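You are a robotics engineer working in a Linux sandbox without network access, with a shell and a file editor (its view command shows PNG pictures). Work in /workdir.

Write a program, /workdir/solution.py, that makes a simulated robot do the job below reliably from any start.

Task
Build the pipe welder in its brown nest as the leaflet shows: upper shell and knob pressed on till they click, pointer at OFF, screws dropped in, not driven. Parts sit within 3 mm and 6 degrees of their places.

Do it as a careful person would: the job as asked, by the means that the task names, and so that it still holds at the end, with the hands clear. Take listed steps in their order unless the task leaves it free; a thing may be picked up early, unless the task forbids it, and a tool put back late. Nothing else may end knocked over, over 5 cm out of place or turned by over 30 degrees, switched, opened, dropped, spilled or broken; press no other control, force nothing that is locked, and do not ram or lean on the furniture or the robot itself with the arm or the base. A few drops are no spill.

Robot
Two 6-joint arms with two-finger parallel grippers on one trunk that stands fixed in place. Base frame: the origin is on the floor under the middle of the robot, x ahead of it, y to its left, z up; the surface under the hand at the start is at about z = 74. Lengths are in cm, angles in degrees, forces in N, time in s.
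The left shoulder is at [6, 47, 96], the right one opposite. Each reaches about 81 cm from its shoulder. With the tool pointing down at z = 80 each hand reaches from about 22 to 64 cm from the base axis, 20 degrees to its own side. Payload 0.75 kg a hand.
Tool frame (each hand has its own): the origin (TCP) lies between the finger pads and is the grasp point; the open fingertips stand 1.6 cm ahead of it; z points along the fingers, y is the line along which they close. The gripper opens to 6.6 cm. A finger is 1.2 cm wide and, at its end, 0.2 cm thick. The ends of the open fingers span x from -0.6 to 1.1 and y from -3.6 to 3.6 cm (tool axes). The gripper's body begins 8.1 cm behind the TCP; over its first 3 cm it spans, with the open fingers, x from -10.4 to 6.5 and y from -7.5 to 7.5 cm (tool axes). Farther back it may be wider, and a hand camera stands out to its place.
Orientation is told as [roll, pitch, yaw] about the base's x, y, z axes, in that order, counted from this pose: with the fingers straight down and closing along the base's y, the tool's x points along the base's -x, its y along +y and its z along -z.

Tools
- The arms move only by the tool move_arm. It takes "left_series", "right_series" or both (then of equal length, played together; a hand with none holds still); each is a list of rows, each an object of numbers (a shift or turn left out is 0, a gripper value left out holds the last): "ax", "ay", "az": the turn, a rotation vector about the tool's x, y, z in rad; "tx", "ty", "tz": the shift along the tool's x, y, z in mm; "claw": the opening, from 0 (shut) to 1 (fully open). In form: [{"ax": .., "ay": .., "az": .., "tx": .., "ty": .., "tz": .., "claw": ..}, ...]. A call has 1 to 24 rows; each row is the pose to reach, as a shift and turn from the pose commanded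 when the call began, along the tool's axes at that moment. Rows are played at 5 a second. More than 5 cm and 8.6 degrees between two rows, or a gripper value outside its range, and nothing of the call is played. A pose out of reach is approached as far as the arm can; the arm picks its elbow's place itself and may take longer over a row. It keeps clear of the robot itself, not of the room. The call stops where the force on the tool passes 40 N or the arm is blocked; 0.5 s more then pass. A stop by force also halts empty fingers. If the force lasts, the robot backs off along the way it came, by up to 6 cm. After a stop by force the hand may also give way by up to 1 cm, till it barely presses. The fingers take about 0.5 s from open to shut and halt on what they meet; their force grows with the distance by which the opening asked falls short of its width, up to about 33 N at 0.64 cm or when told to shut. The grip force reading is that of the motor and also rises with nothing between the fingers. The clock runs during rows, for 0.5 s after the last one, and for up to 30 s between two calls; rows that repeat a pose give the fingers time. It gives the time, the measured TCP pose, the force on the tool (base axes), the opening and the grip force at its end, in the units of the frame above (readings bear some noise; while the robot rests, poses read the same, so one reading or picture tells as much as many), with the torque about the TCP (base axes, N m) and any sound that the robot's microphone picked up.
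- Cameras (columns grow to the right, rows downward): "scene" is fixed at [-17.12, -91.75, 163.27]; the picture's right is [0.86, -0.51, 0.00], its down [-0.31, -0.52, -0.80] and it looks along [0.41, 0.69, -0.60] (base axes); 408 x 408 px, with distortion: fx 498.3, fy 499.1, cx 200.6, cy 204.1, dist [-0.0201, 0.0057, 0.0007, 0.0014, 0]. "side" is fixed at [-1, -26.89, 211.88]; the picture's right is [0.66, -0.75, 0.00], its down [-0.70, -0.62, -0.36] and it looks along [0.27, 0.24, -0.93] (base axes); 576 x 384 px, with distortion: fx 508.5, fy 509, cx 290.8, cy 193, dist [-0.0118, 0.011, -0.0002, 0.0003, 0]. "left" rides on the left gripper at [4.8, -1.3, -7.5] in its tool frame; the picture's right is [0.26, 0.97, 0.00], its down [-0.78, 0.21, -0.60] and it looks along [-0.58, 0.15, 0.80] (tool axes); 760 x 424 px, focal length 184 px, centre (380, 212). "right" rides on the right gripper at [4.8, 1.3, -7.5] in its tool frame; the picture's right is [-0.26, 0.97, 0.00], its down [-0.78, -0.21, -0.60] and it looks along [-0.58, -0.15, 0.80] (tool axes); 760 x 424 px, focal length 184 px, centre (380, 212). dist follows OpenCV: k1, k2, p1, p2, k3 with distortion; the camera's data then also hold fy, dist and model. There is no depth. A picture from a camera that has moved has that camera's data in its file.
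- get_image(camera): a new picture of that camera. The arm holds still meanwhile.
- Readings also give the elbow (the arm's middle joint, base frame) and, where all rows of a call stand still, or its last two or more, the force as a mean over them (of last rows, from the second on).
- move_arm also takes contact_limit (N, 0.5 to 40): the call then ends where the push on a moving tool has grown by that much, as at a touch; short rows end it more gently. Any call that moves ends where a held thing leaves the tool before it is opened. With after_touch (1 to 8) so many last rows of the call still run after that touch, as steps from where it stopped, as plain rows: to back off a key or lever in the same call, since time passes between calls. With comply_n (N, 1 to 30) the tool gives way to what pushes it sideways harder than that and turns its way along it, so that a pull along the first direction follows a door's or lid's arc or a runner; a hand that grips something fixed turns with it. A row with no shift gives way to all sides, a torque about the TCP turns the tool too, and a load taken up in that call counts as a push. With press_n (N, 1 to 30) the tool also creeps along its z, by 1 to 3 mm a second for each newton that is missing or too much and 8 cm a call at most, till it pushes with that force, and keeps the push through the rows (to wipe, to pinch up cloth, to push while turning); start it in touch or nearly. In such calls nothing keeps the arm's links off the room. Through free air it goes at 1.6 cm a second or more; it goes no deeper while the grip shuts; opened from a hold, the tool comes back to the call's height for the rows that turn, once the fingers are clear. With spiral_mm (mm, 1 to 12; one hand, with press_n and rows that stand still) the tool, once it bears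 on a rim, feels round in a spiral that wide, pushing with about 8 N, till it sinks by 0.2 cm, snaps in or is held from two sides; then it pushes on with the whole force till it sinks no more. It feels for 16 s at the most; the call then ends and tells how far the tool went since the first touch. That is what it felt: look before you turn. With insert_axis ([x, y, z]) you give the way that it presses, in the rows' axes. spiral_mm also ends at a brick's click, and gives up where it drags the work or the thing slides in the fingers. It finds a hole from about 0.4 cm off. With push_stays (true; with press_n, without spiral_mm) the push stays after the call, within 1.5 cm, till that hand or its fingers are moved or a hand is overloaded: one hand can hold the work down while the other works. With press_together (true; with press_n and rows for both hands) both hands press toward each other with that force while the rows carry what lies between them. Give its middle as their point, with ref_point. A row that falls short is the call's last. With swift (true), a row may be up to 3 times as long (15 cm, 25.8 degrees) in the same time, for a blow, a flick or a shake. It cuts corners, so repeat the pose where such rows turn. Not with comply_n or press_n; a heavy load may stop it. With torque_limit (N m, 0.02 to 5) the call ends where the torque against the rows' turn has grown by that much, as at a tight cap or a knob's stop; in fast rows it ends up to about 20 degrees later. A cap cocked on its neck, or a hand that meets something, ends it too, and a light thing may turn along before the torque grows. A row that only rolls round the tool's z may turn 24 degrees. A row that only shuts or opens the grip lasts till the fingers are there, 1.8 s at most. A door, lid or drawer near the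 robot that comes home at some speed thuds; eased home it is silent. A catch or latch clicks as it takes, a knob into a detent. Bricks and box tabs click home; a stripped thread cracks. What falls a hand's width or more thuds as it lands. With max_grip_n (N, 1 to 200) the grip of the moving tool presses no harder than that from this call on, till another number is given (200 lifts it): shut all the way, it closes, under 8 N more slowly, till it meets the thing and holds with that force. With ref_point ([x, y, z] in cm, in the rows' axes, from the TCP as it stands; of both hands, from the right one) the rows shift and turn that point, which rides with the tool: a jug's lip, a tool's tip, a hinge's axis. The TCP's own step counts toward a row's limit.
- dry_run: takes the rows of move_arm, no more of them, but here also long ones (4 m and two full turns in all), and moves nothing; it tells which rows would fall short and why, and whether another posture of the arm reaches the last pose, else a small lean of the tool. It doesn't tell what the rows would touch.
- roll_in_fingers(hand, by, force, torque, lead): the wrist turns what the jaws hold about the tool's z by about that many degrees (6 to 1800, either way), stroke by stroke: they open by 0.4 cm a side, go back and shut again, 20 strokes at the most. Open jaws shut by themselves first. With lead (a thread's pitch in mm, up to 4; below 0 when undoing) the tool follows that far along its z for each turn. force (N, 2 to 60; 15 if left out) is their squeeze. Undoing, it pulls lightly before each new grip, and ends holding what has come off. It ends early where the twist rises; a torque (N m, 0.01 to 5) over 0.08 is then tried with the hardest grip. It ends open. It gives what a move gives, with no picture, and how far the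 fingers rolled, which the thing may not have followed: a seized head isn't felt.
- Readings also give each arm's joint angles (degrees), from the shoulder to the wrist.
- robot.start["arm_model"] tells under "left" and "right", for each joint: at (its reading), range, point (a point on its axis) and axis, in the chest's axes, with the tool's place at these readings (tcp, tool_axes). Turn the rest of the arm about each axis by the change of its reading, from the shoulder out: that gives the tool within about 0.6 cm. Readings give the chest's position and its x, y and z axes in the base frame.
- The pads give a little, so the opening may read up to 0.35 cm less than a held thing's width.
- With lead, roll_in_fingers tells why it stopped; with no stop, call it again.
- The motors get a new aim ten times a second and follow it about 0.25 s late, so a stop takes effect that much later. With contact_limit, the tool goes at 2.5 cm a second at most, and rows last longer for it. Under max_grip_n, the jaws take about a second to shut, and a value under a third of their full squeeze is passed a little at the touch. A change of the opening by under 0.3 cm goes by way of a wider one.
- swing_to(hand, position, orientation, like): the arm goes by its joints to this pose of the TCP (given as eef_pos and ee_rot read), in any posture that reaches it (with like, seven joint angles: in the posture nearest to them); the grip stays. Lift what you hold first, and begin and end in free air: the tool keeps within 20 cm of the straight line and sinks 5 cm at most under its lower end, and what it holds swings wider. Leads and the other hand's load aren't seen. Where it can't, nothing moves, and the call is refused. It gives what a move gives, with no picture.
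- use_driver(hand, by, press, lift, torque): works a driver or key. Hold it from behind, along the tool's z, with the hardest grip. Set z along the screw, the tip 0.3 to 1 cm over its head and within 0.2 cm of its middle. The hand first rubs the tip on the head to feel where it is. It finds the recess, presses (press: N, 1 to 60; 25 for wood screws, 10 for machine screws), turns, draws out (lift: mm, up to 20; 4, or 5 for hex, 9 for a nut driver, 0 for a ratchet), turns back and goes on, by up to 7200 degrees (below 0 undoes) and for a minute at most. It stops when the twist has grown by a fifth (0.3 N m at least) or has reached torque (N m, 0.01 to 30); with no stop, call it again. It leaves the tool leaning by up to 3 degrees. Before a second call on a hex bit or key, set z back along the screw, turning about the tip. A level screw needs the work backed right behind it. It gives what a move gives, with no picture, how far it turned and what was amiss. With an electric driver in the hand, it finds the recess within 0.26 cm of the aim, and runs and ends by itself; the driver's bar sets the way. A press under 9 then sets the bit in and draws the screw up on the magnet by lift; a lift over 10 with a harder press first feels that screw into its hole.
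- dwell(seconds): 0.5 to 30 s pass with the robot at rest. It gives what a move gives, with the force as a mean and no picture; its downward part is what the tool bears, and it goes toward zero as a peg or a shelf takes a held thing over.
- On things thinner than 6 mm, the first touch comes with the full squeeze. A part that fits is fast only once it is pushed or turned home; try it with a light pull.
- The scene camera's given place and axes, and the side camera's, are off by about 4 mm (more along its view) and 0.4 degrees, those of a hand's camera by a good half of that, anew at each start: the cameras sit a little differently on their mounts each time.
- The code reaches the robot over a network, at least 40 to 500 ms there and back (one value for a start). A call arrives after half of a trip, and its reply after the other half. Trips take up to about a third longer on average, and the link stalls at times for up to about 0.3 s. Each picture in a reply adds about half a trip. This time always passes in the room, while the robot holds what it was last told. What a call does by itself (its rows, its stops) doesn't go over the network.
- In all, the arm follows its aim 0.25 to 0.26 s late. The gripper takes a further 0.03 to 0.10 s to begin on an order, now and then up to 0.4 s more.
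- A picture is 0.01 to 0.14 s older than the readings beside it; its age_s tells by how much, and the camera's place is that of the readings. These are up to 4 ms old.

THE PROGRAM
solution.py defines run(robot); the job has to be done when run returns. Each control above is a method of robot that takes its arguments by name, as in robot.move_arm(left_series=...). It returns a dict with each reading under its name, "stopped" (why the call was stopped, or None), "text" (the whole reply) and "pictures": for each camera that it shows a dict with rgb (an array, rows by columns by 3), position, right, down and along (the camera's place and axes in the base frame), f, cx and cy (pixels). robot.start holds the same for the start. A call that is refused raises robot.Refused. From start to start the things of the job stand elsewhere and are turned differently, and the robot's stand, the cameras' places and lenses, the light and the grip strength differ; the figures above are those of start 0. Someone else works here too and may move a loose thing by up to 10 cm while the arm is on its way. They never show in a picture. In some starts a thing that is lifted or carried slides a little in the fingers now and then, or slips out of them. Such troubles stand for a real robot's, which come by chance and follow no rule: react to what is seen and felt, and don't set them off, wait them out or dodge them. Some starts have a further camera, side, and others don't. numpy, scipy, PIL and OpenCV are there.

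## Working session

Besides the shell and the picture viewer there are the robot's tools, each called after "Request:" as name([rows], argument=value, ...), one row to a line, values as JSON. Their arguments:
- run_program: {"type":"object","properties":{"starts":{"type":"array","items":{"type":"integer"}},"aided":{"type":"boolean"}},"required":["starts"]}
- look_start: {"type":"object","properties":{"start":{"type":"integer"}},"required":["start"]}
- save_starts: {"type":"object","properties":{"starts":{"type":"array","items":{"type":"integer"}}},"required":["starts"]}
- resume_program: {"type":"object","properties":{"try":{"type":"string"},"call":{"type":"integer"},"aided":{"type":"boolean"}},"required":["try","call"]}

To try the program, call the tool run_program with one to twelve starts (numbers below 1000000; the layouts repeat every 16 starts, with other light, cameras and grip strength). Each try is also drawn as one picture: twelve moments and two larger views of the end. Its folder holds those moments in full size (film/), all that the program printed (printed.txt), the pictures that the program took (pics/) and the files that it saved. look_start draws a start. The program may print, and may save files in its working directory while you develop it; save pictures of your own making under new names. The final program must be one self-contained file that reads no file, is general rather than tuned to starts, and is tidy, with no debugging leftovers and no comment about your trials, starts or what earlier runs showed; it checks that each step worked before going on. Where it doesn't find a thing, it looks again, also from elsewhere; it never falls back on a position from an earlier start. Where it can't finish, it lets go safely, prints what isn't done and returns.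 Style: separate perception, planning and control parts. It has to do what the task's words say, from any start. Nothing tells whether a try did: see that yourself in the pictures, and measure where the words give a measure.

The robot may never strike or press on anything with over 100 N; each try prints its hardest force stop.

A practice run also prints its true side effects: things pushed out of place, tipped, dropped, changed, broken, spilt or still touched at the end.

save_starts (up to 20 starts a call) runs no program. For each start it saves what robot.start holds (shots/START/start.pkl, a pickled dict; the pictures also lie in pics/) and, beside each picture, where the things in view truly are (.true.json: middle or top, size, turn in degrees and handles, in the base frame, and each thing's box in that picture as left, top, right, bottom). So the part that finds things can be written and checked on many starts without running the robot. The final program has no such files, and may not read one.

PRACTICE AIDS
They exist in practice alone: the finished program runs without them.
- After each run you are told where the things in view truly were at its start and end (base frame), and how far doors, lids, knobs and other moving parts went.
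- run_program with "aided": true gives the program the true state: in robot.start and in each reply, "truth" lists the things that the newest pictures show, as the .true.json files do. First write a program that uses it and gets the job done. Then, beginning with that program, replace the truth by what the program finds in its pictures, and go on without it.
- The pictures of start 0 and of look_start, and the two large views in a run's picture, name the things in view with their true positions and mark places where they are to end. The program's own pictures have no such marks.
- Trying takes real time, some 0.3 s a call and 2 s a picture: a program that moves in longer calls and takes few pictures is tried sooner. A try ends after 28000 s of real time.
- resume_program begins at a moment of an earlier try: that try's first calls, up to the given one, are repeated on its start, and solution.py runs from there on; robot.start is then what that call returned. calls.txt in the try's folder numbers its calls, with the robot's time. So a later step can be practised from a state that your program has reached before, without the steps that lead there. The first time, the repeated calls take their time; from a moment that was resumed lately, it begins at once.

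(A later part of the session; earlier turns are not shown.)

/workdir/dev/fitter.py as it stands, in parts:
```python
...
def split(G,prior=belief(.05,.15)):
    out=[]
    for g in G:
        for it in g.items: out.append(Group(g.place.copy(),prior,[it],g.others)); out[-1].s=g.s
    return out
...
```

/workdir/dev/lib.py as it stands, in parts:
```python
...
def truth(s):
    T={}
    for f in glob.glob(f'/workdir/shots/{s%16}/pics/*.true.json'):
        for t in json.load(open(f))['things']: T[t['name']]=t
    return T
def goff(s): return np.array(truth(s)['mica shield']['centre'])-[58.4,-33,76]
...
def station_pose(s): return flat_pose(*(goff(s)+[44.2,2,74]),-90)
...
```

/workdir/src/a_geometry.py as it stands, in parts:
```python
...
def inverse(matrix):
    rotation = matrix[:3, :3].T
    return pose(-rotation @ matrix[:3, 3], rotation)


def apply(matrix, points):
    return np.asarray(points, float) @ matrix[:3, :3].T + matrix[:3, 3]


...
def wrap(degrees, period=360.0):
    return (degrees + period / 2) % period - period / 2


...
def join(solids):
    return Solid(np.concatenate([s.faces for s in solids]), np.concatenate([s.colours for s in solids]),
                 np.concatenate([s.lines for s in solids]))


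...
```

```bash
cd /workdir && cat src/e_kinematics.py src/f_eye.py src/g_arm.py
```

```text
# ======================================================================================
# Control: the arms
# ======================================================================================

DOWN = np.diag([-1.0, 1.0, -1.0, 1.0])


def about_y(angle):
    c, s = np.cos(angle), np.sin(angle)
    return np.array([[c, 0, s], [0, 1, 0], [-s, 0, c]])


def about_z(angle):
    c, s = np.cos(angle), np.sin(angle)
    return np.array([[c, -s, 0], [s, c, 0], [0, 0, 1]])


class Chain:
    """An arm's kinematics. Joints, in degrees: waist, shoulder, elbow, forearm roll, wrist, spin."""

    def __init__(self, model, chest):
        points = np.array(model["point"]) + np.round(chest)
        self.shoulder = points[1]
        upper = points[3] - points[1]
        self.upper, self.fore = length(upper), length(points[5] - points[3])
        self.hand = length(np.array(model["tcp"]) + np.round(chest) - points[5])
        self.crook = np.arctan2(length(upper[:2]), upper[2]) - np.radians(model["at"][1])
        self.limits = np.array(model["range"])[[0, 1, 3, 4, 5, 6]]

    def frames(self, joints):
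        """The tool's pose, and a point on and the direction of each joint's axis."""
        q = np.radians(joints)
        waist = about_z(q[0])
        elbow = self.shoulder + self.upper * (waist @ about_y(q[1] + self.crook))[:, 2]
        fore = waist @ about_y(q[1] + q[2])
        wrist = elbow + self.fore * fore[:, 2]
        rolled = fore @ about_z(q[3])
        tool = rolled @ about_y(q[4]) @ about_z(q[5])
        points = np.array([self.shoulder, self.shoulder, elbow, wrist, wrist, wrist])
        axes = np.array([UP, waist[:, 1], waist[:, 1], fore[:, 2], rolled[:, 1], tool[:, 2]])
        return pose(wrist + self.hand * tool[:, 2], tool), points, axes

    def forward(self, joints):
        return self.frames(joints)[0]

    def jacobian(self, joints):
        """The tool's shift (cm) and turn (rad) for one degree of each joint."""
        tool, points, axes = self.frames(joints)
        return np.radians(np.vstack([np.cross(axes, tool[:3, 3] - points).T, axes.T]))

    def stretch(self, tool):
        """How much nearer than its full reach the wrist stays to the shoulder."""
        return self.upper + self.fore - length(tool[:3, 3] - self.hand * tool[:3, 2] - self.shoulder)

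    def solve(self, tool):
        """The joints that give a pose; for a pose out of reach, those of the stretched arm."""
        wrist = tool[:3, 3] - self.hand * tool[:3, 2] - self.shoulder
        cosine = (wrist @ wrist - self.upper ** 2 - self.fore ** 2) / (2 * self.upper * self.fore)
        bend = np.arccos(np.clip(cosine, -1, 1))
        waist = np.arctan2(wrist[1], wrist[0])
        upper = np.arctan2(length(wrist[:2]), wrist[2]) - np.arctan2(
            self.fore * np.sin(bend), self.upper + self.fore * np.cos(bend))
        rest = (about_z(waist) @ about_y(upper + bend)).T @ tool[:3, :3]
        return np.degrees([waist, upper - self.crook, bend + self.crook, np.arctan2(rest[1, 2], rest[0, 2]),
                           np.arccos(np.clip(rest[2, 2], -1, 1)), np.arctan2(rest[2, 1], -rest[2, 0])])

    def reaches(self, tool, spare=0.8):
        """Whether a pose lies well inside the arm's range."""
        joints = self.solve(tool)
        return bool(self.stretch(tool) > spare and (joints > self.limits[:, 0] + 10).all()
                    and (joints < self.limits[:, 1] - 10).all() and joints[4] > 15 and abs(joints[3]) < 100)

    def bearing(self, point):
        return float(np.degrees(np.arctan2(point[1] - self.shoulder[1], point[0] - self.shoulder[0])))


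class Calibration:
    """Where a hand truly is for a reading of its motors, as learned from its pictures.

    The unknowns are six joint offsets, a shift and two tilts of the shoulder, and a shift of the fingers.
    """

    SPREAD = np.array([1.5, 0.4, 0.5, 2.5, 2.0, 3.5, 1.0, 1.0, 0.3, 0.1, 0.1, 0.06, 0.06, 0.08])
    SCATTER = np.linalg.inv(belief(0.03, 0.04))

    def __init__(self, chain):
        self.chain = chain
        self.state, self.covariance = np.zeros(len(self.SPREAD)), np.diag(self.SPREAD ** 2)
        self.sightings = []

    def base(self):
        tilt = spin(np.radians(np.r_[self.state[9:11], 0]))
        return pose(self.chain.shoulder + self.state[6:9], tilt) @ pose(-self.chain.shoulder)

    def tool(self, joints):
        return self.base() @ self.chain.forward(joints + self.state[:6]) @ pose(self.state[11:])

    def joints(self, tool):
        return self.chain.solve(inverse(self.base()) @ tool @ pose(-self.state[11:])) - self.state[:6]

    def effects(self, joints):
        """The tool's pose, and how each unknown nudges it."""
        tool = self.tool(joints)
        tilts = np.radians(np.c_[np.cross(np.eye(3)[:2], tool[:3, 3] - self.chain.shoulder), np.eye(3)[:2]]).T
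        return tool, np.hstack([self.chain.jacobian(joints + self.state[:6]), np.eye(6)[:, :3], tilts,
                                np.eye(6)[:, :3] @ tool[:3, :3]])

    def doubt(self, joints):
        """The covariance of the tool's pose."""
        effects = self.effects(joints)[1]
        return effects @ self.covariance @ effects.T + self.SCATTER

    def learn(self, joints, tool, information):
        """Takes in a pose that a picture showed, and solves anew; sightings that disagree count less."""
        weight = np.linalg.inv(np.linalg.inv(information + 1e-6 * np.eye(6)) + self.SCATTER)
        self.sightings = self.sightings[:20] + self.sightings[20:][-19:] + [(joints, tool, weight)]
        for attempt in range(3 if len(self.sightings) < 6 else 1):
            total = np.diag(self.SPREAD ** -2.0)
            pull = -total @ self.state
            for joints, seen, weight in self.sightings:
                expected, effects = self.effects(joints)
                miss = difference(expected, seen)
                trust = 1 if len(self.sightings) < 6 and attempt == 0 else 1 / (1 + miss @ weight @ miss / 40)
                total = total + trust * effects.T @ weight @ effects
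                pull = pull + trust * effects.T @ weight @ miss
            self.covariance = np.linalg.inv(total)
            self.state = self.state + self.covariance @ pull


class HandCamera:
    """A hand's camera: it finds its own place on the hand from the fingers, and the hand's from landmarks."""

    RAIL_ROW = 362

    def __init__(self, picture, read_pose, calibration):
        self.calibration = calibration
        self.told_mount = inverse(read_pose) @ View(picture).camera
        self.mount = self.told_mount
        self.mount_belief = belief([0.2, 0.2, 0.45], 0.15, self.mount)
        self.mount_views = 0

    def learn_mount(self, picture, gap):
        """Corrects the camera's place on the hand by the outline of the fingers."""
        view = View(picture, pose(rotation=self.mount[:3, :3]))
        view.hidden[335:] = 1
        shape = fingers(gap).at(*-self.mount[:3, 3])
        depths, reaches = ((0,), (3, 2)) if self.mount_views else ((-0.6, -0.3, 0, 0.3, 0.6), (20, 12, 7, 4, 2))
        fit = max((Fit(view, shape, pose(depth * self.mount[:3, 2]), self.mount_belief, None, reaches, 6.0, pose())
                   for depth in depths), key=lambda found: found.support)
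        if fit.support > 0.3:
            self.mount = inverse(fit.place @ pose(-self.mount[:3, 3])) @ view.camera
            self.mount_belief = fit.information
            self.mount_views += 1
        return fit.support

    def view(self, picture, gap):
        """A view that stands where the calibration expects it, with the fingers masked."""
        joints = self.calibration.chain.solve(View(picture).camera @ inverse(self.told_mount))
        tool = self.calibration.tool(joints)
        view = View(picture, tool @ self.mount)
        view.joints, view.tool = joints, tool
        view.hidden[self.RAIL_ROW:] = 1
        view.cover(fingers(gap).moved(tool), 2)
        return view

    def locate(self, view, landmarks, place, ground):
        """Moves a view to where the landmarks show it to be, and lets the calibration learn from that."""
        doubt = self.calibration.doubt(view.joints)
        prior = carried(np.linalg.inv(doubt), place[:3, 3] - view.tool[:3, 3])
        blur = view.focal[0] * (np.sqrt(np.trace(doubt[3:, 3:])) + np.sqrt(np.trace(doubt[:3, :3])) / 18)
        starts, reaches, spacing = [place], (3, 2), 4.0
        if blur > 3:
            reaches, spacing = (8, 5, 3, 2), 5.0
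        if blur > 8:
            rolls = [view.tool @ turn("z", angle) @ inverse(view.tool) for angle in (-8, -4, 0, 4, 8)]
            starts, reaches = [slide(view, landmarks, roll @ place, 26, ground, 6.0)[0] for roll in rolls], (14,) + reaches
        fit = max((Fit(view, landmarks, start, prior, ground, reaches, spacing, place) for start in starts),
                  key=lambda found: found.support)
        if fit.support > 0.4 and fit.count > (250 if blur > 8 else 60):
            correction = place @ inverse(fit.place)
            view.tool, view.camera = correction @ view.tool, correction @ view.camera
            self.calibration.learn(view.joints, view.tool,
                                   carried(fit.information - prior, view.tool[:3, 3] - place[:3, 3]))
        return fit


FULL_GAP = 6.6
TIP = np.array([TIP_X, 0.0, TIP_Z])


class Arm:
    """Moves a hand to true poses, allowing for the sag and the friction of its joints."""

    def __init__(self, robot, side):
        self.robot, self.side = robot, side
        self.chain = Chain(robot.start["arm_model"][side], robot.start["chest position"])
        self.calibration = Calibration(self.chain)
        self._take(robot.start)
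        self.camera = HandCamera(robot.start["pictures"][side], self.read_pose, self.calibration)
        self.heading = np.zeros(6)
        self.trim = np.zeros(3)
        self.aim = self._command(self.joints, self.heading)

    def _take(self, reply):
        angles = Rotation.from_euler("xyz", reply[self.side + "_ee_rot"], degrees=True)
        self.read_pose = pose(reply[self.side + "_eef_pos"], angles.as_matrix()) @ DOWN
        self.joints = self.chain.solve(self.read_pose)
        self.gap = reply[self.side + "_finger_gap"]
        self.force = np.array(reply[self.side + "_contact_force"])
        self.reply = reply

    @property
    def tool(self):
        return self.calibration.tool(self.joints)

    def _slack(self, joints):
        """How far each joint sags from its command, and how far friction holds it to either side of that."""
        tool, points, _ = self.chain.frames(joints)
        outward = about_z(np.radians(joints[0]))[:, 0]
        elbow, wrist, hand = (np.array([points[2], points[3], tool[:3, 3]]) - points[0]) @ outward / 50
        sag = np.array([0, 0.38 * elbow + 0.66 * wrist + 0.33 * hand, 1.0 * (wrist - elbow) + 0.2 * (hand - elbow),
                        0, 0.6 * (hand - wrist) - 0.12, 0])
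        return sag, np.array([0.17, 0.3, 0.25, 0.15, 0.28, 0.2]) + 0.45 * np.abs(sag)

    def _command(self, joints, heading):
        """The pose to command so that joints moving with a heading (-1 to 1 each) come to these angles."""
        sag, friction = self._slack(joints)
        return shifted(self.chain.forward(joints - sag + heading * friction), self.trim)

    def _send(self, aims, gap=None, **options):
        """Plays commanded poses. Tells whether the call ran to its end."""
        steps, last = [], self.aim
        for aim in aims:
            count = int(max(length(aim[:3, 3] - last[:3, 3]) / 4.8, angle_between(last, aim) / 8.3)) + 1
            steps += [blend(last, aim, (k + 1) / count) for k in range(count)]
            last = aim
        for first in range(0, len(steps), 24):
            rows = []
            for aim in steps[first:first + 24]:
                step = inverse(self.aim) @ aim
                rows.append(dict(zip(("tx", "ty", "tz", "ax", "ay", "az"),
                                     np.r_[10 * step[:3, 3], spin_vector(step)].tolist())))
                if gap is not None:
                    rows[-1]["claw"] = float(np.clip(gap / FULL_GAP, 0, 1))
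            self._take(self.robot.move_arm(**{self.side + "_series": rows}, **options))
            self.aim = aim
            if self.reply["stopped"]:
                self.forget_aim()
                return False
        return True

    def forget_aim(self):
        """After a stop, the robot takes the measured pose as its command."""
        self.heading, self.trim = np.zeros(6), np.zeros(3)
        self.aim = self.read_pose

    def _follow(self, path, gap=None, **options):
        """Leads the joints through a list of angles."""
        aims, last = [], self.joints
        for joints in path:
            self.heading = np.clip(self.heading + (joints - last) / 0.15, -1, 1)
            aims.append(self._command(joints, self.heading))
            last = joints
        return self._send(aims, gap, **options)

    def _line(self, start, end, step):
        """The joints along a straight line of the tool; it slows down toward its end."""
        count = int(max(length(end[:3, 3] - start[:3, 3]) / step, angle_between(start, end) / 6)) + 1
        shares = np.r_[np.arange(1, count), count - 0.35, count] / count
        return [self.calibration.joints(blend(start, end, share)) for share in shares]

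    def glide(self, *tools, step=2.0, gap=None, **options):
        """Moves in straight lines through tool poses, by about step cm in a row."""
        path, last = [], self.tool
        for tool in tools:
            path += self._line(last, tool, step)
            last = tool
        return self._follow(path, gap, **options)

    def travel(self, tool, gap=None):
        """Moves by the joints to a tool pose, through free air."""
        start, end = self.joints, self.calibration.joints(tool)
        self.trim = np.zeros(3)
        samples = [self.chain.forward(start + (end - start) * share) for share in np.linspace(0, 1, 9)]
        rows = sum(max(length(b[:3, 3] - a[:3, 3]) / 4.0, angle_between(a, b) / 7.5)
                   for a, b in zip(samples, samples[1:]))
        count = int(rows) + 1
        shares = np.r_[0.4, np.arange(1, count), count - 0.35, count] / count
        arrived = self._follow([start + (end - start) * share for share in shares], gap)
        if arrived:
            sag, friction = self._slack(self.joints)
            lag = np.clip(self.joints - self.chain.solve(self.aim), sag - friction - 0.3, sag + friction + 0.3)
            self.aim = self.chain.forward(self.joints - lag)
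        return arrived

    def push(self, *shifts, gap=None, **options):
        """Shifts the command as it stands by each of some vectors in turn, one in a row."""
        return self._send([shifted(self.aim, shift) for shift in shifts], gap, **options)

    def axes_at(self, tool):
        """Outward from the shoulder, sideways and up, as rows."""
        return about_z(np.radians(self.chain.bearing(tool[:3, 3]))).T

    def home_in(self, tool, point=TIP, across=0.08, along=0.12, tries=4):
        """Brings a point of the tool to its place in a pose, always arriving from the same side.

        Returns what is left of the way.
        """
        outward, sideways, _ = self.axes_at(tool)
        side = sideways * (-1 if self.side == "right" else 1)
        for attempt in range(tries):
            run_up = shifted(tool, 0.9 * UP - 0.35 * outward + 0.35 * side)
            path = self._line(self.tool, run_up, 1.5)[:-1]
            path[-1] = self.calibration.joints(run_up)
            path += [self.calibration.joints(shifted(tool, lift * UP + short * (side - outward)))
                     for lift, short in ((0.8, 0.1), (0.65, 0), (0.35, 0), (0.12, 0), (0, 0))]
            self._follow(path)
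            miss = apply(tool, point) - apply(self.tool, point)
            if length(miss[:2]) < across and abs(miss[2]) < along:
                break
            self.trim = self.trim + np.clip(miss, -1, 1) * (1.0 if attempt == 0 else 0.75)
        return miss

    def set_gap(self, gap, **options):
        return self._send([self.aim], gap, **options)

    def look(self):
        """A view from the hand's camera."""
        picture = self.robot.get_image(camera=self.side)["pictures"][self.side]
        return picture, self.camera.view(picture, self.gap)
```

```bash
cd /workdir && cat src/h_plan.py dev/lib.py dev/t_plan.py solution.py
```

```text
# ======================================================================================
# Planning: grasps, and ways to bring a part to its seat
# ======================================================================================


def finger_points(gap, thick=True):
    """Points on the fingers, in the tool's frame."""
    rises = np.r_[np.arange(0, 2.5, 0.2), np.arange(2.5, 7.1, 0.75)]
    points = []
    for rise in rises:
        inner, outer = gap / 2 + 0.102 * rise, gap / 2 + 0.2 + 0.43 * min(rise, 5.6)
        xs = np.linspace(-0.13 - 0.365 * rise, 0.84 + (0.2 if rise < 5 else 0.3) * rise, 5 + int(rise))
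        points += [(x, sign * y, TIP_Z - rise) for x in xs for y in (inner, outer) for sign in (-1, 1)]
    return np.array(points)


BODY_POINTS = np.array([(x, y, z) for z in (-8.1, -11.1, -15.0) for x, half in (
    (-10.4, 3.0), (-8.0, 3.0), (-5.5, 3.0), (-3.0, 7.5), (0.0, 7.5), (3.0, 7.5), (4.8, 3.5), (6.5, 3.5))
                        for y in np.linspace(-half, half, 7)])
LEANS = (0, 8, -8, 16, -16, 24, -24, 32, -32, 40, -38, 46, 52)


class Grasp:
    """A way to hold a part: hand is the tool's pose in the part's frame."""

    def __init__(self, rank, point, yaw, width, lean):
        self.rank, self.width, self.lean = rank, width, lean
        self.hand = pose(point) @ turn("z", yaw - 90) @ DOWN @ turn("y", -lean) @ pose(-TIP)


def grasps_of(kind, upright=True):
    leans = LEANS if upright else sorted(set(LEANS) | {90 * side + lean for side in (-1, 1) for lean in LEANS}, key=abs)
    return [Grasp(rank, point, yaw + flip, width, lean)
            for rank, (point, yaw, width) in enumerate(kind.grips) for flip in (0, 180) for lean in leans]


def tool_lean(tool):
    return 180 - lean_of(tool)


class Judge:
    """Rates poses of a hand among the things on the bench. Lower is better; None means impossible."""

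    def __init__(self, relief):
        self.relief = relief
        self._fingers = {}

    def fingers_room(self, tool, gap, margin):
        gap = round(gap, 1)
        if gap not in self._fingers:
            self._fingers[gap] = finger_points(gap)
        return self.relief.room(apply(tool, self._fingers[gap]), margin)

    def reach(self, arm, tool, lift):
        chain = arm.chain
        for height in (0, lift):
            joints = arm.calibration.joints(shifted(tool, height * UP))
            if not chain.reaches(chain.forward(joints), 0.7):
                return None
        stretch = chain.stretch(chain.forward(joints))
        return 4 * max(0.0, 2.5 - stretch) + 0.2 * max(0.0, abs(joints[5]) - 140) + 0.5 * max(0.0, 30 - joints[4])

    def hand(self, arm, tool, gap, lift, sink=0.0):
        """sink: how much higher than planned the hand may let go."""
        if tool_lean(tool) > 56 or abs(tool[2, 1]) > 0.45:
            return None
        cost = self.reach(arm, tool, lift)
        if cost is None or self.relief.room(apply(tool, BODY_POINTS), 0.6) < 0.3:
            return None
        for margin, penalty in ((0.4, 0), (0.2, 4), (0.1, 10), (0.0, 25)):
            if self.fingers_room(tool, gap, margin) + sink > 0.02:
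                return cost + penalty + 40 * abs(tool[2, 1])
        return None

    def best(self, arm, grasp, places, gap, lift, lean_cost, sink=0.0):
        """The cost and the best of some poses of a part that look alike."""
        rated = []
        for place in places:
            tool = place @ grasp.hand
            cost = self.hand(arm, tool, gap, lift, sink)
            if cost is not None:
                spun = abs(arm.chain.solve(tool)[5])
                rated.append((cost + lean_cost * tool_lean(tool) + 0.01 * spun, place))
        return min(rated, key=lambda item: item[0]) if rated else (None, None)


class Move:
    """One pick and place: the arm, the grasp, and the part's pose before and after."""

    def __init__(self, cost, arm, grasp, start, goal, to_seat):
        self.cost, self.arm, self.grasp, self.start, self.goal, self.to_seat = cost, arm, grasp, start, goal, to_seat


OPENING, LETTING_GO = 0.9, 0.36


class Planner:
    """Finds the next move for a part: straight to its seat, or to a free spot from which that is easier."""

    def __init__(self, scene, arms, name):
        self.scene, self.arms, self.name, self.kind = scene, arms, name, KINDS[name]
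        self.judge = Judge(scene.relief(without=[name]))
        self.place = scene.places[name]
        self.grasps = grasps_of(self.kind, lean_of(self.place) < 45)
        seats = [scene.seat(name) @ twist for twist in self.kind.alike()]
        self.endings = {}
        for arm, grasp in itertools.product(arms, self.grasps):
            cost, goal = self.judge.best(arm, grasp, seats, grasp.width + LETTING_GO, self.kind.entry + 1.5, 0.6,
                                         min(0.3, self.kind.entry / 2))
            if cost is not None:
                self.endings[arm, grasp] = cost + 3 * grasp.rank, goal

    def pick(self, arm, grasp, place):
        return self.judge.best(arm, grasp, [place @ twist for twist in self.kind.alike()],
                               min(grasp.width + OPENING, FULL_GAP), 3.0, 0.2)

    def direct(self, place):
        best = None
        for (arm, grasp), (ending, goal) in sorted(self.endings.items(), key=lambda item: item[1][0]):
            if best is not None and ending >= best.cost:
                break
            cost, start = self.pick(arm, grasp, place)
            if cost is not None and (best is None or cost + ending < best.cost):
                best = Move(cost + ending, arm, grasp, start, goal, True)
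        return best

    def free_spots(self):
        """Upright poses on the bare bench, with room round them; those nearest to the part come first."""
        kind, big = self.kind, self.kind.radius > 4
        faces = kind.shape.faces
        body = np.concatenate([faces.reshape(-1, 3), faces.mean(1)] + [
            faces[:, k] + (faces[:, k - 1] - faces[:, k]) * share for k in range(4) for share in (0.25, 0.5, 0.75)])
        body = np.unique(np.round(body[:, :2] * 2) / 2, axis=0)
        body = np.c_[body, np.zeros(len(body))]
        spots = []
        for x, y, yaw in itertools.product(np.arange(-36, 39, 2.0), np.arange(-19, 12, 2.0), range(0, 360, 30)):
            spot = flat_pose(x, y, 0, yaw)
            points = apply(spot, body)
            if points[:, 1].min() > BENCH_EDGE + 1 and points[:, 0].max() < 40 and \
                    self.judge.relief.room(apply(self.scene.station, points), 0.8 if big else 2.0) > -0.05:
                spots.append(self.scene.station @ spot)
        return sorted(spots, key=lambda spot: length(spot[:3, 3] - self.place[:3, 3]))

    def detour(self, to_beat):
        picks = []
        for arm, grasp in itertools.product(self.arms, self.grasps):
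            cost, start = self.pick(arm, grasp, self.place)
            if cost is not None:
                picks.append((cost + 3 * grasp.rank, arm, grasp, start))
        picks = sorted(picks, key=lambda item: item[0])[:14]
        if not picks or not self.endings:
            return None
        best, floor = None, DETOUR + picks[0][0] + min(cost for cost, _ in self.endings.values())
        if floor >= to_beat:
            return None
        for spot in self.free_spots():
            way = 0.05 * length(spot[:3, 3] - self.place[:3, 3])
            if floor + way + 2 >= to_beat:
                break
            moves = []
            for picking, arm, grasp, start in picks:
                cost, _ = self.judge.best(arm, grasp, [spot], min(grasp.width + OPENING, FULL_GAP), 3.0, 0.2)
                if cost is not None:
                    moves.append(Move(DETOUR + way + picking + cost, arm, grasp, start, spot, False))
            move = min(moves, key=lambda found: found.cost, default=None)
            onward = self.direct(spot) if move is not None and move.cost < to_beat else None
            if onward is not None and move.cost + onward.cost < to_beat:
                best, to_beat = move, move.cost + onward.cost
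                best.cost = to_beat
        return best

    def next_move(self):
        direct = self.direct(self.place)
        return self.detour(np.inf if direct is None else direct.cost) or direct


DETOUR = 25.0
BENCH_EDGE = -22.0
"""exec all src modules into one namespace"""
import os
os.environ.setdefault('OPENBLAS_NUM_THREADS','1')
import glob,pickle,sys,time,json
for _f in sorted(glob.glob('/workdir/src/*.py')): exec(compile(open(_f).read(),_f,'exec'),globals())
np.set_printoptions(precision=3,suppress=True,linewidth=200)
def tile(ims,w):
    ims=list(ims)
    while len(ims)%w: ims.append(ims[0]*0)
    return np.vstack([np.hstack(ims[i:i+w]) for i in range(0,len(ims),w)])
def label(im,t,y=16): return cv2.putText(np.ascontiguousarray(im),str(t),(4,y),0,.5,(255,0,255),1,cv2.LINE_AA)
def save(im,f='a'): cv2.imwrite(f'/workdir/v/{f}.png',np.ascontiguousarray(im[...,::-1]))
def Kmat(v): return np.array([[v.focal[0],0,v.centre[0]],[0,v.focal[1],v.centre[1]],[0,0,1]])
def ortho(v,frame,x0,x1,y0,y1,z,S,grid=True):
    """plane z of frame; image right = +x, up = +y"""
    o=apply(frame,[x0,y1,z]); H=Kmat(v)@v.camera[:3,:3].T@np.c_[frame[:3,0]/S,-frame[:3,1]/S,o-v.eye]
    im=cv2.warpPerspective(v.rgb,H,(int((x1-x0)*S),int((y1-y0)*S)),flags=cv2.INTER_CUBIC|cv2.WARP_INVERSE_MAP)
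    return gridded(im,x0,x1,y0,y1,S) if grid else im
def gridded(im,x0,x1,y0,y1,S):
    im=np.ascontiguousarray(im)
    for x in range(int(np.ceil(x0)),int(x1)+1):
        cv2.putText(im,str(x),(int((x-x0)*S)-5,12),0,.4,(255,0,255),1)
        for y in range(int(np.ceil(y0)),int(y1)+1): cv2.drawMarker(im,(int(round((x-x0)*S)),int(round((y1-y)*S))),(0,0,255),0,5)
    for y in range(int(np.ceil(y0)),int(y1)+1): cv2.putText(im,str(y),(0,int((y1-y)*S)+4),0,.4,(255,0,255),1)
    return im
def crop(v,c,half,n,pts=(),gamma=1.0):
    """virtual camera aimed at c; pts = list of (world points, colour)"""
    a=np.asarray(c)-v.eye; D=length(a); a=a/D; r=unit(-v.camera[:3,0]+a*(a@v.camera[:3,0])); d=np.cross(a,r); f=n/2*D/half
    K=np.array([[f,0,n/2],[0,f,n/2],[0,0,1]]); B=np.c_[r,d,a]
    im=cv2.warpPerspective(v.rgb,Kmat(v)@v.camera[:3,:3].T@B@np.linalg.inv(K),(n,n),flags=cv2.INTER_CUBIC|cv2.WARP_INVERSE_MAP)
    if gamma!=1: im=(255*(im/255.)**gamma).astype(np.uint8)
    for P,col in pts:
        if not len(P): continue
        u=(np.asarray(P)-v.eye)@B@K.T; u=u[:,:2]/u[:,2:]
        for x,y in u:
            if 0<=x<n and 0<=y<n: cv2.circle(im,(int(x*16),int(y*16)),12,col,-1,cv2.LINE_AA,4)
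    return im
def edgepts(v,solid,place,others=None,spacing=1.5): return apply(place,Outline(v,solid,place,others,spacing).points)
def overlay(v,items,s=2):
    im=cv2.resize(v.rgb,None,fx=s,fy=s,interpolation=cv2.INTER_CUBIC)
    for P,col in items:
        if len(P):
            for x,y in (v.project(P)+.5)*s-.5:
                if abs(x)<5000 and abs(y)<5000: cv2.circle(im,(int(x*16),int(y*16)),10,col,-1,cv2.LINE_AA,4)
    return im[::-1,::-1].copy()
def truth(s):
    T={}
    for f in glob.glob(f'/workdir/shots/{s%16}/pics/*.true.json'):
        for t in json.load(open(f))['things']: T[t['name']]=t
    return T
def goff(s): return np.array(truth(s)['mica shield']['centre'])-[58.4,-33,76]
def startof(s): return pickle.load(open(f'/workdir/shots/{s}/start.pkl','rb'))
def rot_rpy(rpy): return Rotation.from_euler('xyz',rpy,degrees=True).as_matrix()@np.diag([-1.,1,-1])
def tool_of(r,h): return pose(r[h+'_eef_pos'],rot_rpy(r[h+'_ee_rot']))
def data012(s): return pickle.load(open(f'/workdir/runs/012_start{s}/data.pkl','rb'))
def zoom(im,x0,x1,y0,y1,S,gamma=1.,step=10):
    """raw pixel crop with tick labels"""
    c=cv2.resize(im[y0:y1,x0:x1],None,fx=S,fy=S,interpolation=cv2.INTER_CUBIC)
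    c=np.ascontiguousarray((255*(c/255.)**gamma).astype(np.uint8))
    for x in range(-(-x0//step)*step,x1,step):
        cv2.putText(c,str(x),(int((x-x0+.5)*S)-10,10),0,.35,(255,0,255),1)
        for y in range(-(-y0//step)*step,y1,step): cv2.circle(c,(int((x-x0+.5)*S),int((y-y0+.5)*S)),1,(255,0,255),-1)
    for y in range(-(-y0//step)*step,y1,step): cv2.putText(c,str(y),(0,int((y-y0+.5)*S)+4),0,.35,(255,0,255),1)
    return c
def mask_fingers(v,cam,gap,grow=3):
    t=View({'rgb':v.rgb,'f':v.focal[0],'cx':380,'cy':212,'right':[1,0,0],'down':[0,1,0],'along':[0,0,1],'position':[0,0,0]},cam)
    m=np.zeros(v.rgb.shape[:2],np.uint8)
    for q in t.project(fingers(gap).faces): cv2.fillConvexPoly(m,np.rint(q*8).astype(np.int32),1,8,3)
    m[362:]=1; v.hidden=cv2.dilate(m,np.ones((2*grow+1,2*grow+1),np.uint8))
def handeye(shots,h):
    """shots = [(pic,reading)] -> nominal, corrected camera-in-tool"""
    from fitter import Group,bundle
    cam=[inverse(tool_of(r,h))@View(p).camera for p,r in shots]
    c=pose(np.median([k[:3,3] for k in cam],0),nearest_rotation(sum(k[:3,:3] for k in cam))); items=[]
    for p,r in shots:
        gap=round(r[h+'_finger_gap'],2)
        if gap<.5: continue
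        v=View(p,shifted(c,-c[:3,3])); v.hidden[335:]=1; items.append((v,gap))
    g=Group(pose(),belief([.2,.2,.45],.15,c),items)
    bundle(lambda P,a:fingers(a).at(*-c[:3,3]),{},[],[g],(25,18,12,8,4,2),6.,rim=True,verbose=False)
    return c,inverse(g.place@pose(-c[:3,3]))@shifted(c,-c[:3,3])
def station_pose(s): return flat_pose(*(goff(s)+[44.2,2,74]),-90)
def views(s,name=None):
    T,res=pickle.load(open(f'/tmp/views{s}.pkl','rb')); return [v for n,h,v in res if name is None or n.startswith(name)]
def showfit(v,fit,s=1):
    p=apply(fit.place,fit.outline.points); return label(overlay(v,[(p[fit.weights<.4],(255,0,0)),(p[fit.weights>=.4],(0,0,255))],s),'%.2f %d'%(fit.support,fit.count))
def best_views(V,c,n,maxd=30,elev=(0,90)):
    L=[]
    for v in V:
        d=np.asarray(c)-v.eye; e=np.degrees(np.arcsin(-unit(d)[2]))
        if v.local(c)[2]>2 and v.usable(v.project(c)+np.array([[0,0],[12,0],[-12,0],[0,12],[0,-12]])).all() and length(d)<maxd and elev[0]<=e<=elev[1]: L.append((length(d)*unit(v.local(c))[2],v))
    L.sort(key=lambda x:x[0]); return [v for _,v in L[:n]]
def scan_truth(s):
    T=pickle.load(open(f'/tmp/views{s}.pkl','rb'))[0]; return T if isinstance(T,dict) else {t['name']:t for t in T}
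def part_pose(s,name):
    t=truth(s)[name]; return flat_pose(t['centre'][0],t['centre'][1],t['foot_top_z'][0],t['yaw'])
def median_ortho(V,F,x0,x1,y0,y1,z,S,minel=40):
    acc=0;W=0
    xs,ys=np.meshgrid(x0+np.arange(int((x1-x0)*S))/S,y1-np.arange(int((y1-y0)*S))/S); P=apply(F,np.stack([xs,ys,0*xs+z],-1))
    for v in V:
        px=v.project(P); d=P-v.eye; D=np.linalg.norm(d,axis=-1); el=-d[...,2]/D
        w=(v.usable(px)&(v.local(P)[...,2]>1))*(el**2/D*10)**8
        im=cv2.remap(v.rgb,px.astype(np.float32),None,cv2.INTER_CUBIC).astype(float); acc=acc+im*w[...,None]; W=W+w
    return gridded((acc/np.maximum(W,1e-30)[...,None]).clip(0,255).astype(np.uint8),x0,x1,y0,y1,S)
def true_place(t,name):
    """pose from a truth entry (tilt direction unknown -> flat)"""
    k=KINDS[name]; p=flat_pose(*t['centre'],t['yaw'])
    return p@pose([0,0,-t['size'][2]/2])
def true_scene(s):
    sc=Scene(station_pose(s)); T=truth(s)
    for n in KINDS:
        if n in T and KINDS[n].home is None: sc.places[n]=true_place(T[n],n)
    return sc
class FakeRobot:
    def __init__(s,k): s.start=startof(k)
from lib import *
for s in map(int,sys.argv[1:]):
    sc=true_scene(s); R=FakeRobot(s); arms=[Arm(R,h) for h in('left','right')]; o=[]; t0=time.time()
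    for n in KINDS:
        if n not in sc.places: o.append(n[:6]+':?'); continue
        t=time.time(); d=n[:4]+n[-1]*(n[0:2]=='sc')+':'
        for k in range(3):
            m=Planner(sc,arms,n).next_move()
            if m is None: d+='NONE'; break
            d+='%s%d/%d(%.0f)'%(m.arm.side[0],m.grasp.rank,m.grasp.lean,m.cost); sc.places[n]=m.goal
            if m.to_seat: break
            d+='>%s>'%apply(inverse(sc.station),m.goal[:3,3])[:2].round().astype(int)
        sc.places[n]=sc.seat(n); sc.seated.append(n); o.append(d+('[%.0fs]'%(time.time()-t) if time.time()-t>1.5 else ''))
    print(s,' '.join(o),'%.0fs'%(time.time()-t0))
import sys; sys.path.insert(0,'/workdir/dev')
from lib import *
def run(robot):
    s=int(os.getcwd().split('start')[-1]); a=Arm(robot,'right'); rng=np.random.default_rng(s); f=open('log.txt','w')
    for k in range(7):
        r=rng.uniform(42,59); az=rng.uniform(35,60); lean=[0,0,20][k%3]
        T=pose([6+r*np.cos(np.radians(az)),-47+r*np.sin(np.radians(az)),82])@turn('z',az)@turn('y',-lean)@turn('z',rng.uniform(-100,100))@DOWN
        a.travel(shifted(T,3*UP)); d=difference(a.tool,shifted(T,3*UP)); B=a.axes_at(T); a.misses=[]
        a.home_in(T,across=0,tries=5); d2=difference(a.tool,T); p=apply(a.tool,TIP); a.push(*[-UP*z for z in(.15,.3,.45,.6,.6)])
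        print('r%.0f lean%d'%(r,lean),'travel',(B@d[:3]*10).round(1),np.degrees(B@d[3:]).round(1),'rot',np.degrees(B@d2[3:]).round(1),'desc',(B@(apply(a.tool,TIP)-p)*10).round(1),'\n  ',*[(B@m*10).round(1) for m in a.misses],file=f,flush=True)
    # stiffness
    T=pose(apply(station_pose(s),[-14.5,-3,4.2]))@DOWN if s%2 else pose(apply(station_pose(s),[14.5,-4,4.2]))@DOWN
    T=pose(apply(station_pose(s),[14,-4,4.2]))@DOWN
    a.travel(shifted(T,4*UP),0); a.home_in(T)
    for k in range(22):
        ok=a.push(-UP*.1,-UP*.2,-UP*.2); print(k,(a.read_pose[:3,3]-a.aim[:3,3]).round(2),a.read_pose[:3,3],a.force,a.reply['stopped'],file=f,flush=True)
        if not ok: break
    print(a.reply['text'],file=f); a.glide(shifted(T,4*UP))
```

View /workdir/v/leaflet.png

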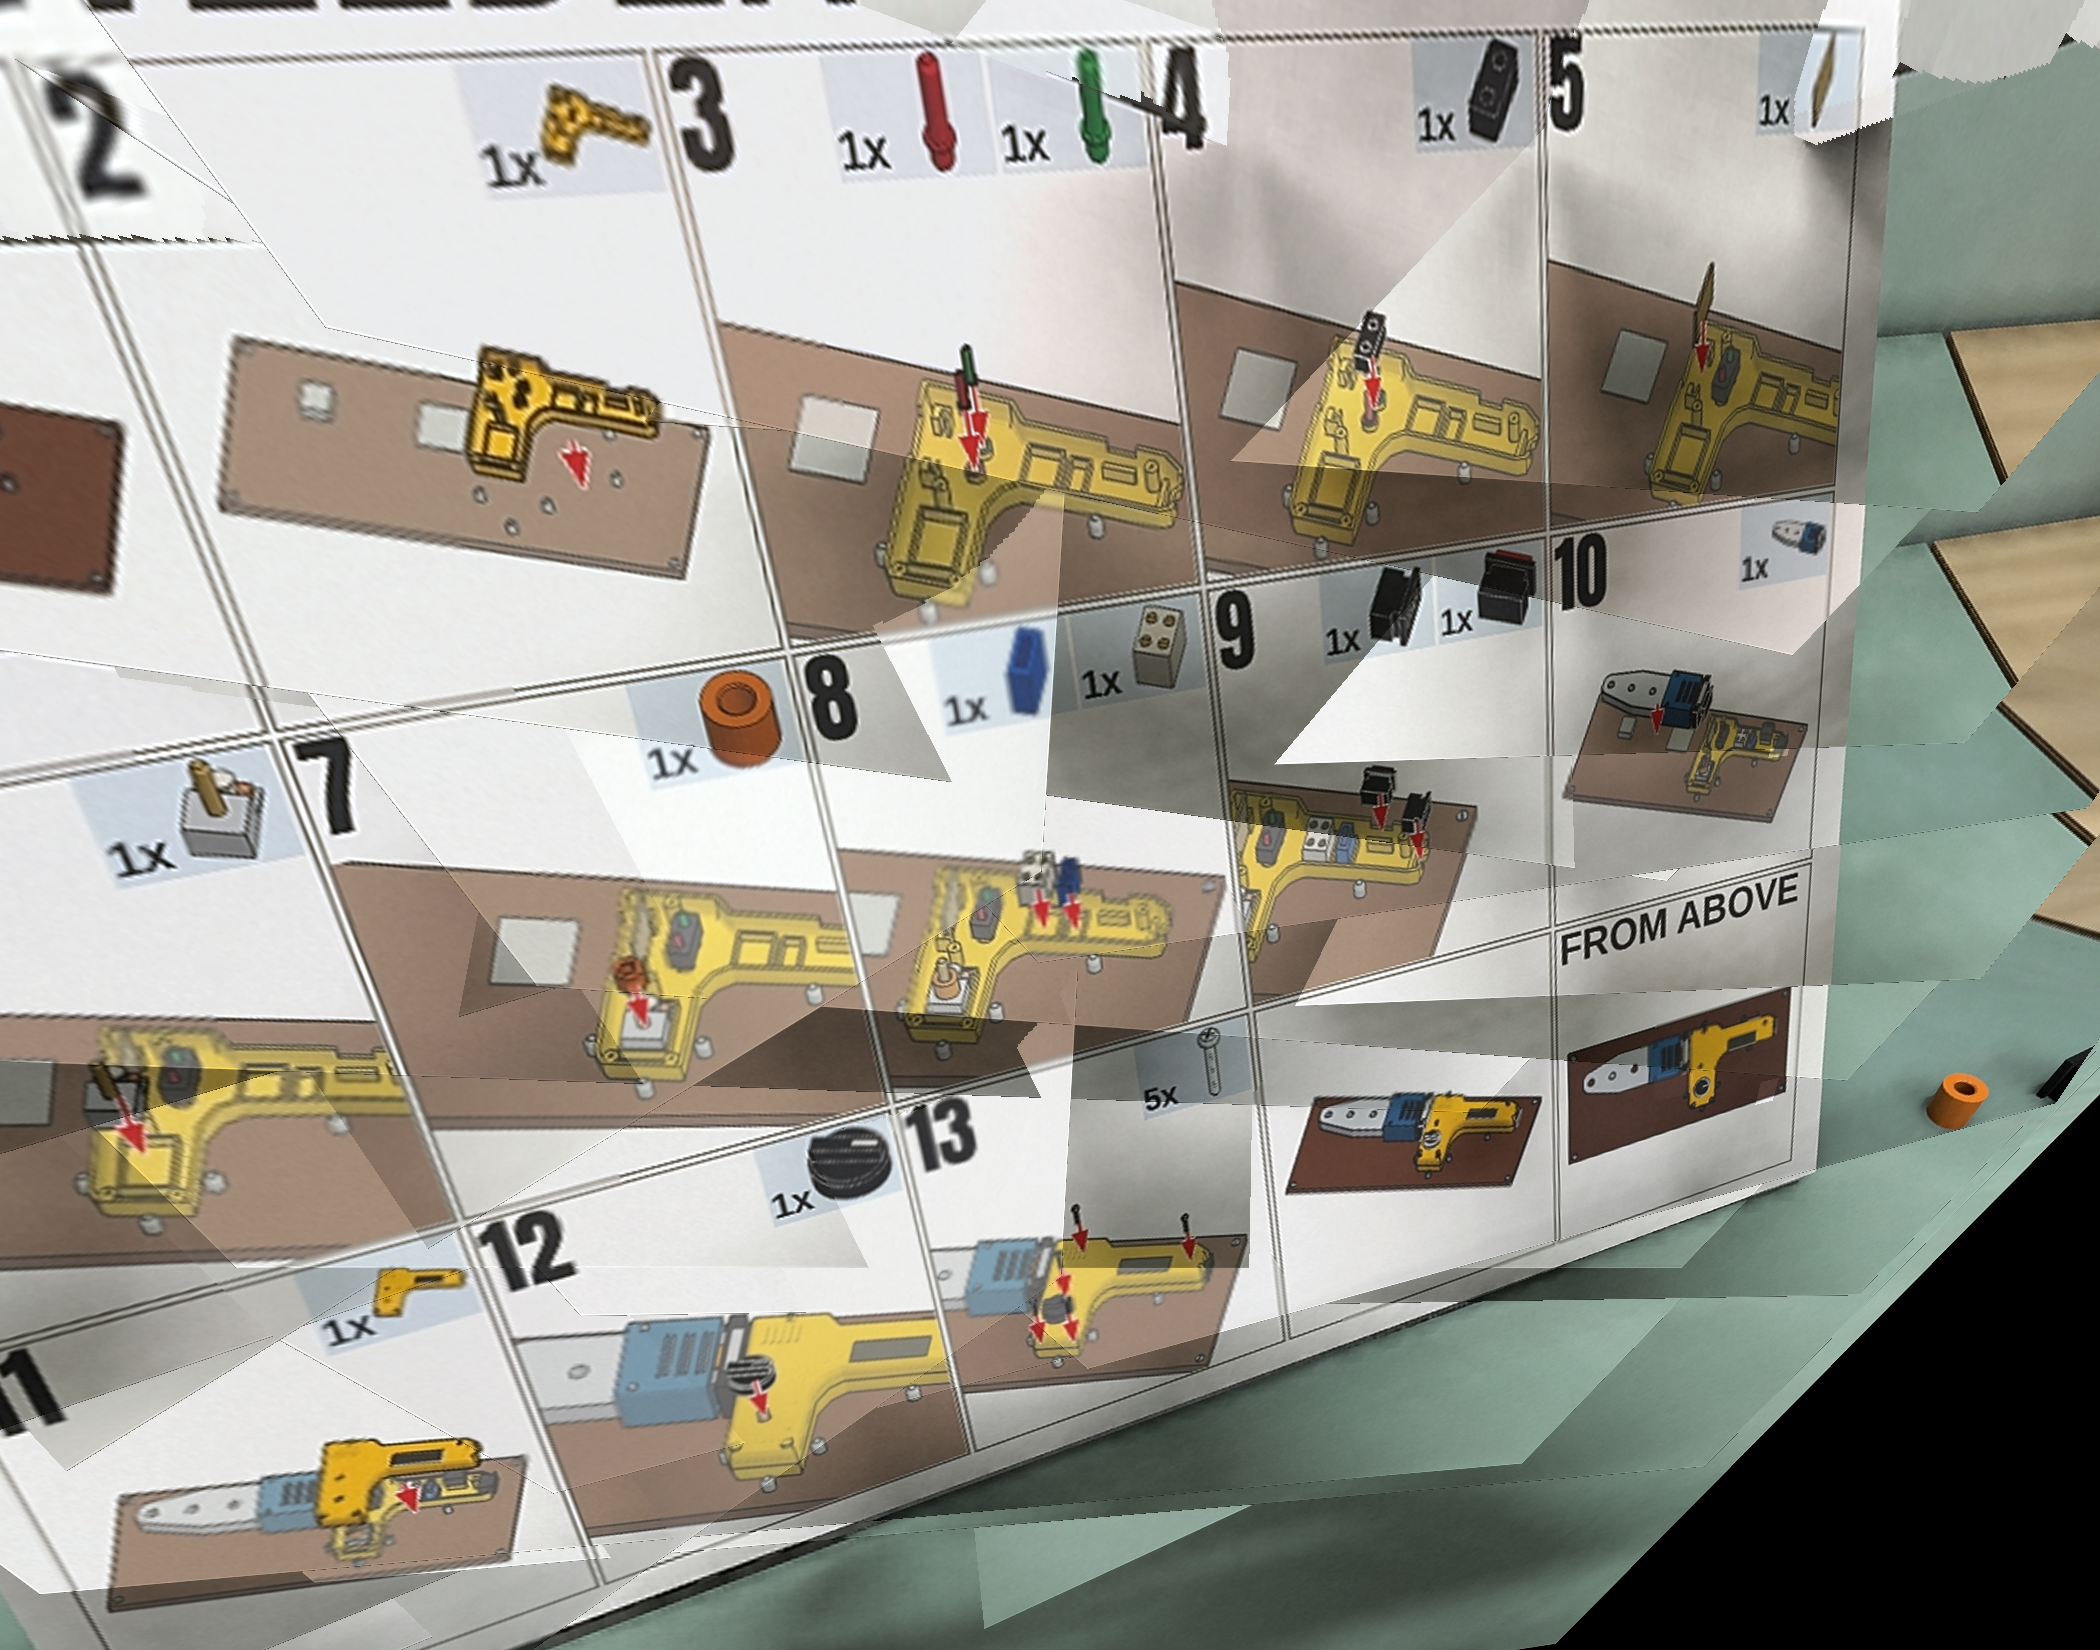

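View /workdir/start0/pics/000_side.png

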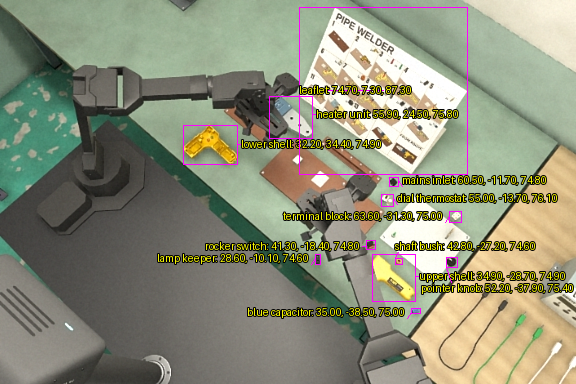

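```bash
cd /workdir/dev && cat > t2.py <<'E'
from lib import *
for s in range(16):
    T=truth(s); S=inverse(station_pose(s)); o=[]
    for n in KINDS:
        if n in T and KINDS[n].home is None:
            t=T[n]; p=apply(S,t['centre']); o.append('%s(%.0f,%.0f,%d%s)'%(n[:3]+n.split()[-1][:2],p[0],p[1],wrap(t['yaw']+90),' T%d'%t['tilt'] if t.get('tilt',0)>3 else ''))
    print(s,goff(s)[:2].round(0),' '.join(o))
print(truth(0)['blue capacitor']); print(truth(0).keys())
E
python t2.py; cat ../runs/012_start0/../012_start0/printed.txt | head -20; ls ../runs/012_start0
```

```text
0 [0. 0.] lowsh(-32,-12,-2) lamke(12,-16,45) diath(16,11,-84) shabu(29,-1,-12) terbl(33,19,171) bluca(40,-9,-36) rocsw(20,-3,-26) maiin(14,16,-99) heaun(-22,12,178) uppsh(31,-9,0) poikn(40,8,-176)
1 [-5. -5.] lowsh(-32,-8,0) lamke(34,-7,80) diath(5,19,109) shabu(22,9,112) terbl(8,-15,-28) bluca(35,19,78 T90) rocsw(28,25,76) maiin(26,11,92) heaun(-20,9,48) uppsh(23,-11,175) poikn(32,6,80)
2 [-5. -5.] lowsh(-37,-9,-66) lamke(32,24,-15) diath(26,12,103) shabu(20,-3,107) terbl(17,17,118) bluca(-2,9,5) rocsw(25,-1,-82) maiin(29,28,82) heaun(-15,7,90) uppsh(31,-11,-13) poikn(34,8,-162)
3 [-5.  5.] lowsh(-26,-8,-10) lamke(9,-16,18) diath(30,9,141) shabu(1,8,63) terbl(14,18,52) bluca(37,-4,-130) rocsw(28,26,82) maiin(17,14,102) heaun(-22,9,-165 T11) uppsh(25,-10,-10) poikn(35,5,-7)
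4 [ 0. -5.] lowsh(-32,-10,-83) lamke(9,-12,163) diath(27,10,-105) shabu(34,8,-16) terbl(18,10,-2) bluca(28,22,61) rocsw(30,31,-81) maiin(28,-1,174) heaun(-33,10,78) uppsh(28,-10,1) poikn(40,-3,-84)
5 [ 0. -5.] lowsh(-29,-10,-11) lamke(13,-15,-5) diath(7,-13,35) shabu(25,11,-61) terbl(22,7,-160) bluca(32,9,133) rocsw(40,-7,121) maiin(32,5,80) heaun(-25,7,100) uppsh(29,-12,-5) poikn(41,11,155)
6 [-5. -5.] lowsh(-46,-8,92) lamke(16,11,-149) diath(16,17,149) shabu(27,23,-144) terbl(26,7,64) bluca(20,-13,-42) rocsw(20,4,60 T21) maiin(31,22,95) heaun(-32,16,173) uppsh(30,-11,3) poikn(41,-6,-70)
7 [0. 0.] lowsh(-32,-12,4) lamke(16,-13,175) diath(16,14,88) shabu(38,22,-78) terbl(39,9,-153) bluca(34,6,-51) rocsw(12,-16,75) maiin(32,14,-113) heaun(-35,10,-146 T10) uppsh(30,-10,5) poikn(36,-1,-35 T16)
8 [ -5. -15.] lowsh(-46,-8,-96) lamke(17,-14,-59) diath(38,-1,-158 T13) shabu(34,24,-20) terbl(18,23,164) bluca(14,13,109) rocsw(24,18,45 T23) maiin(7,-14,160) heaun(-28,-3,98 T8) uppsh(30,-10,1) poikn(40,8,-74)
9 [-10. -10.] lowsh(-31,-8,-172) lamke(29,23,-50) diath(18,-12,124) shabu(39,19,129) terbl(36,-1,-87) bluca(31,11,-171) rocsw(26,7,-124) maiin(14,10,-102) heaun(-28,10,96) uppsh(32,-11,-11) poikn(41,1,68 T18)
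10 [0. 0.] lowsh(-38,-11,-12) lamke(14,17,-102) diath(25,9,-62) shabu(24,19,5 T90) terbl(40,7,63) bluca(42,11,-179 T90) rocsw(40,24,-87) maiin(8,-14,-9) heaun(-21,11,25) uppsh(31,-10,-4) poikn(33,3,-36)
11 [ -5. -10.] lowsh(-32,-9,-10) lamke(39,18,1 T17) diath(-2,-12,-143) shabu(11,12,-131) terbl(29,17,-152) bluca(38,-0,-173 T25) rocsw(12,16,-170) maiin(22,-9,119) heaun(-23,4,-177) uppsh(32,-10,-1) poikn(33,-1,-29 T15)
12 [  0. -10.] lowsh(-27,-8,76) lamke(14,17,44) diath(17,-14,176) shabu(42,-6,-116) terbl(-5,17,3) bluca(12,-12,-94) rocsw(-8,-13,34) maiin(20,13,165 T90) heaun(-28,9,33) uppsh(31,-7,2) poikn(36,8,173)
13 [-5.  5.] lowsh(-36,-9,-108) lamke(40,16,103) diath(41,-7,139) shabu(26,19,-177 T90) terbl(27,22,-179) bluca(19,3,98 T90) rocsw(34,23,-8) maiin(36,18,-4 T22) heaun(-22,8,167 T10) uppsh(30,-12,-1) poikn(37,1,163)
14 [-5. -5.] lowsh(-33,-7,25) lamke(13,-16,5) diath(42,5,24) shabu(27,0,6) terbl(18,17,163) bluca(14,14,59) rocsw(11,-11,-121) maiin(18,-17,100) heaun(-31,9,21 T7) uppsh(32,-9,2) poikn(39,14,67)
15 [0. 0.] lowsh(-26,-11,13) lamke(35,22,23) diath(14,12,77) shabu(26,15,31) terbl(28,25,7) bluca(-2,-15,-16) rocsw(5,-13,-121) maiin(18,-17,23) heaun(-27,11,-106 T8) uppsh(33,-9,-165) poikn(36,5,85)
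{'name': 'blue capacitor', 'centre': [35.0, -38.5, 75.0], 'size': [0.8, 1.8, 2.0], 'yaw': -126.0, 'tilt': 0, 'foot_top_z': [74.0, 76.0]}
dict_keys(['lower shell', 'heater unit', 'green indicator', 'red indicator', 'lamp keeper', 'shaft bush', 'dial thermostat', 'terminal block', 'blue capacitor', 'rocker switch', 'mains inlet', 'mica shield', 'upper shell', 'pointer knob', 'leaflet'])
calls.txt
data.pkl
film
film.png
pics
printed.txt
solution.py
```

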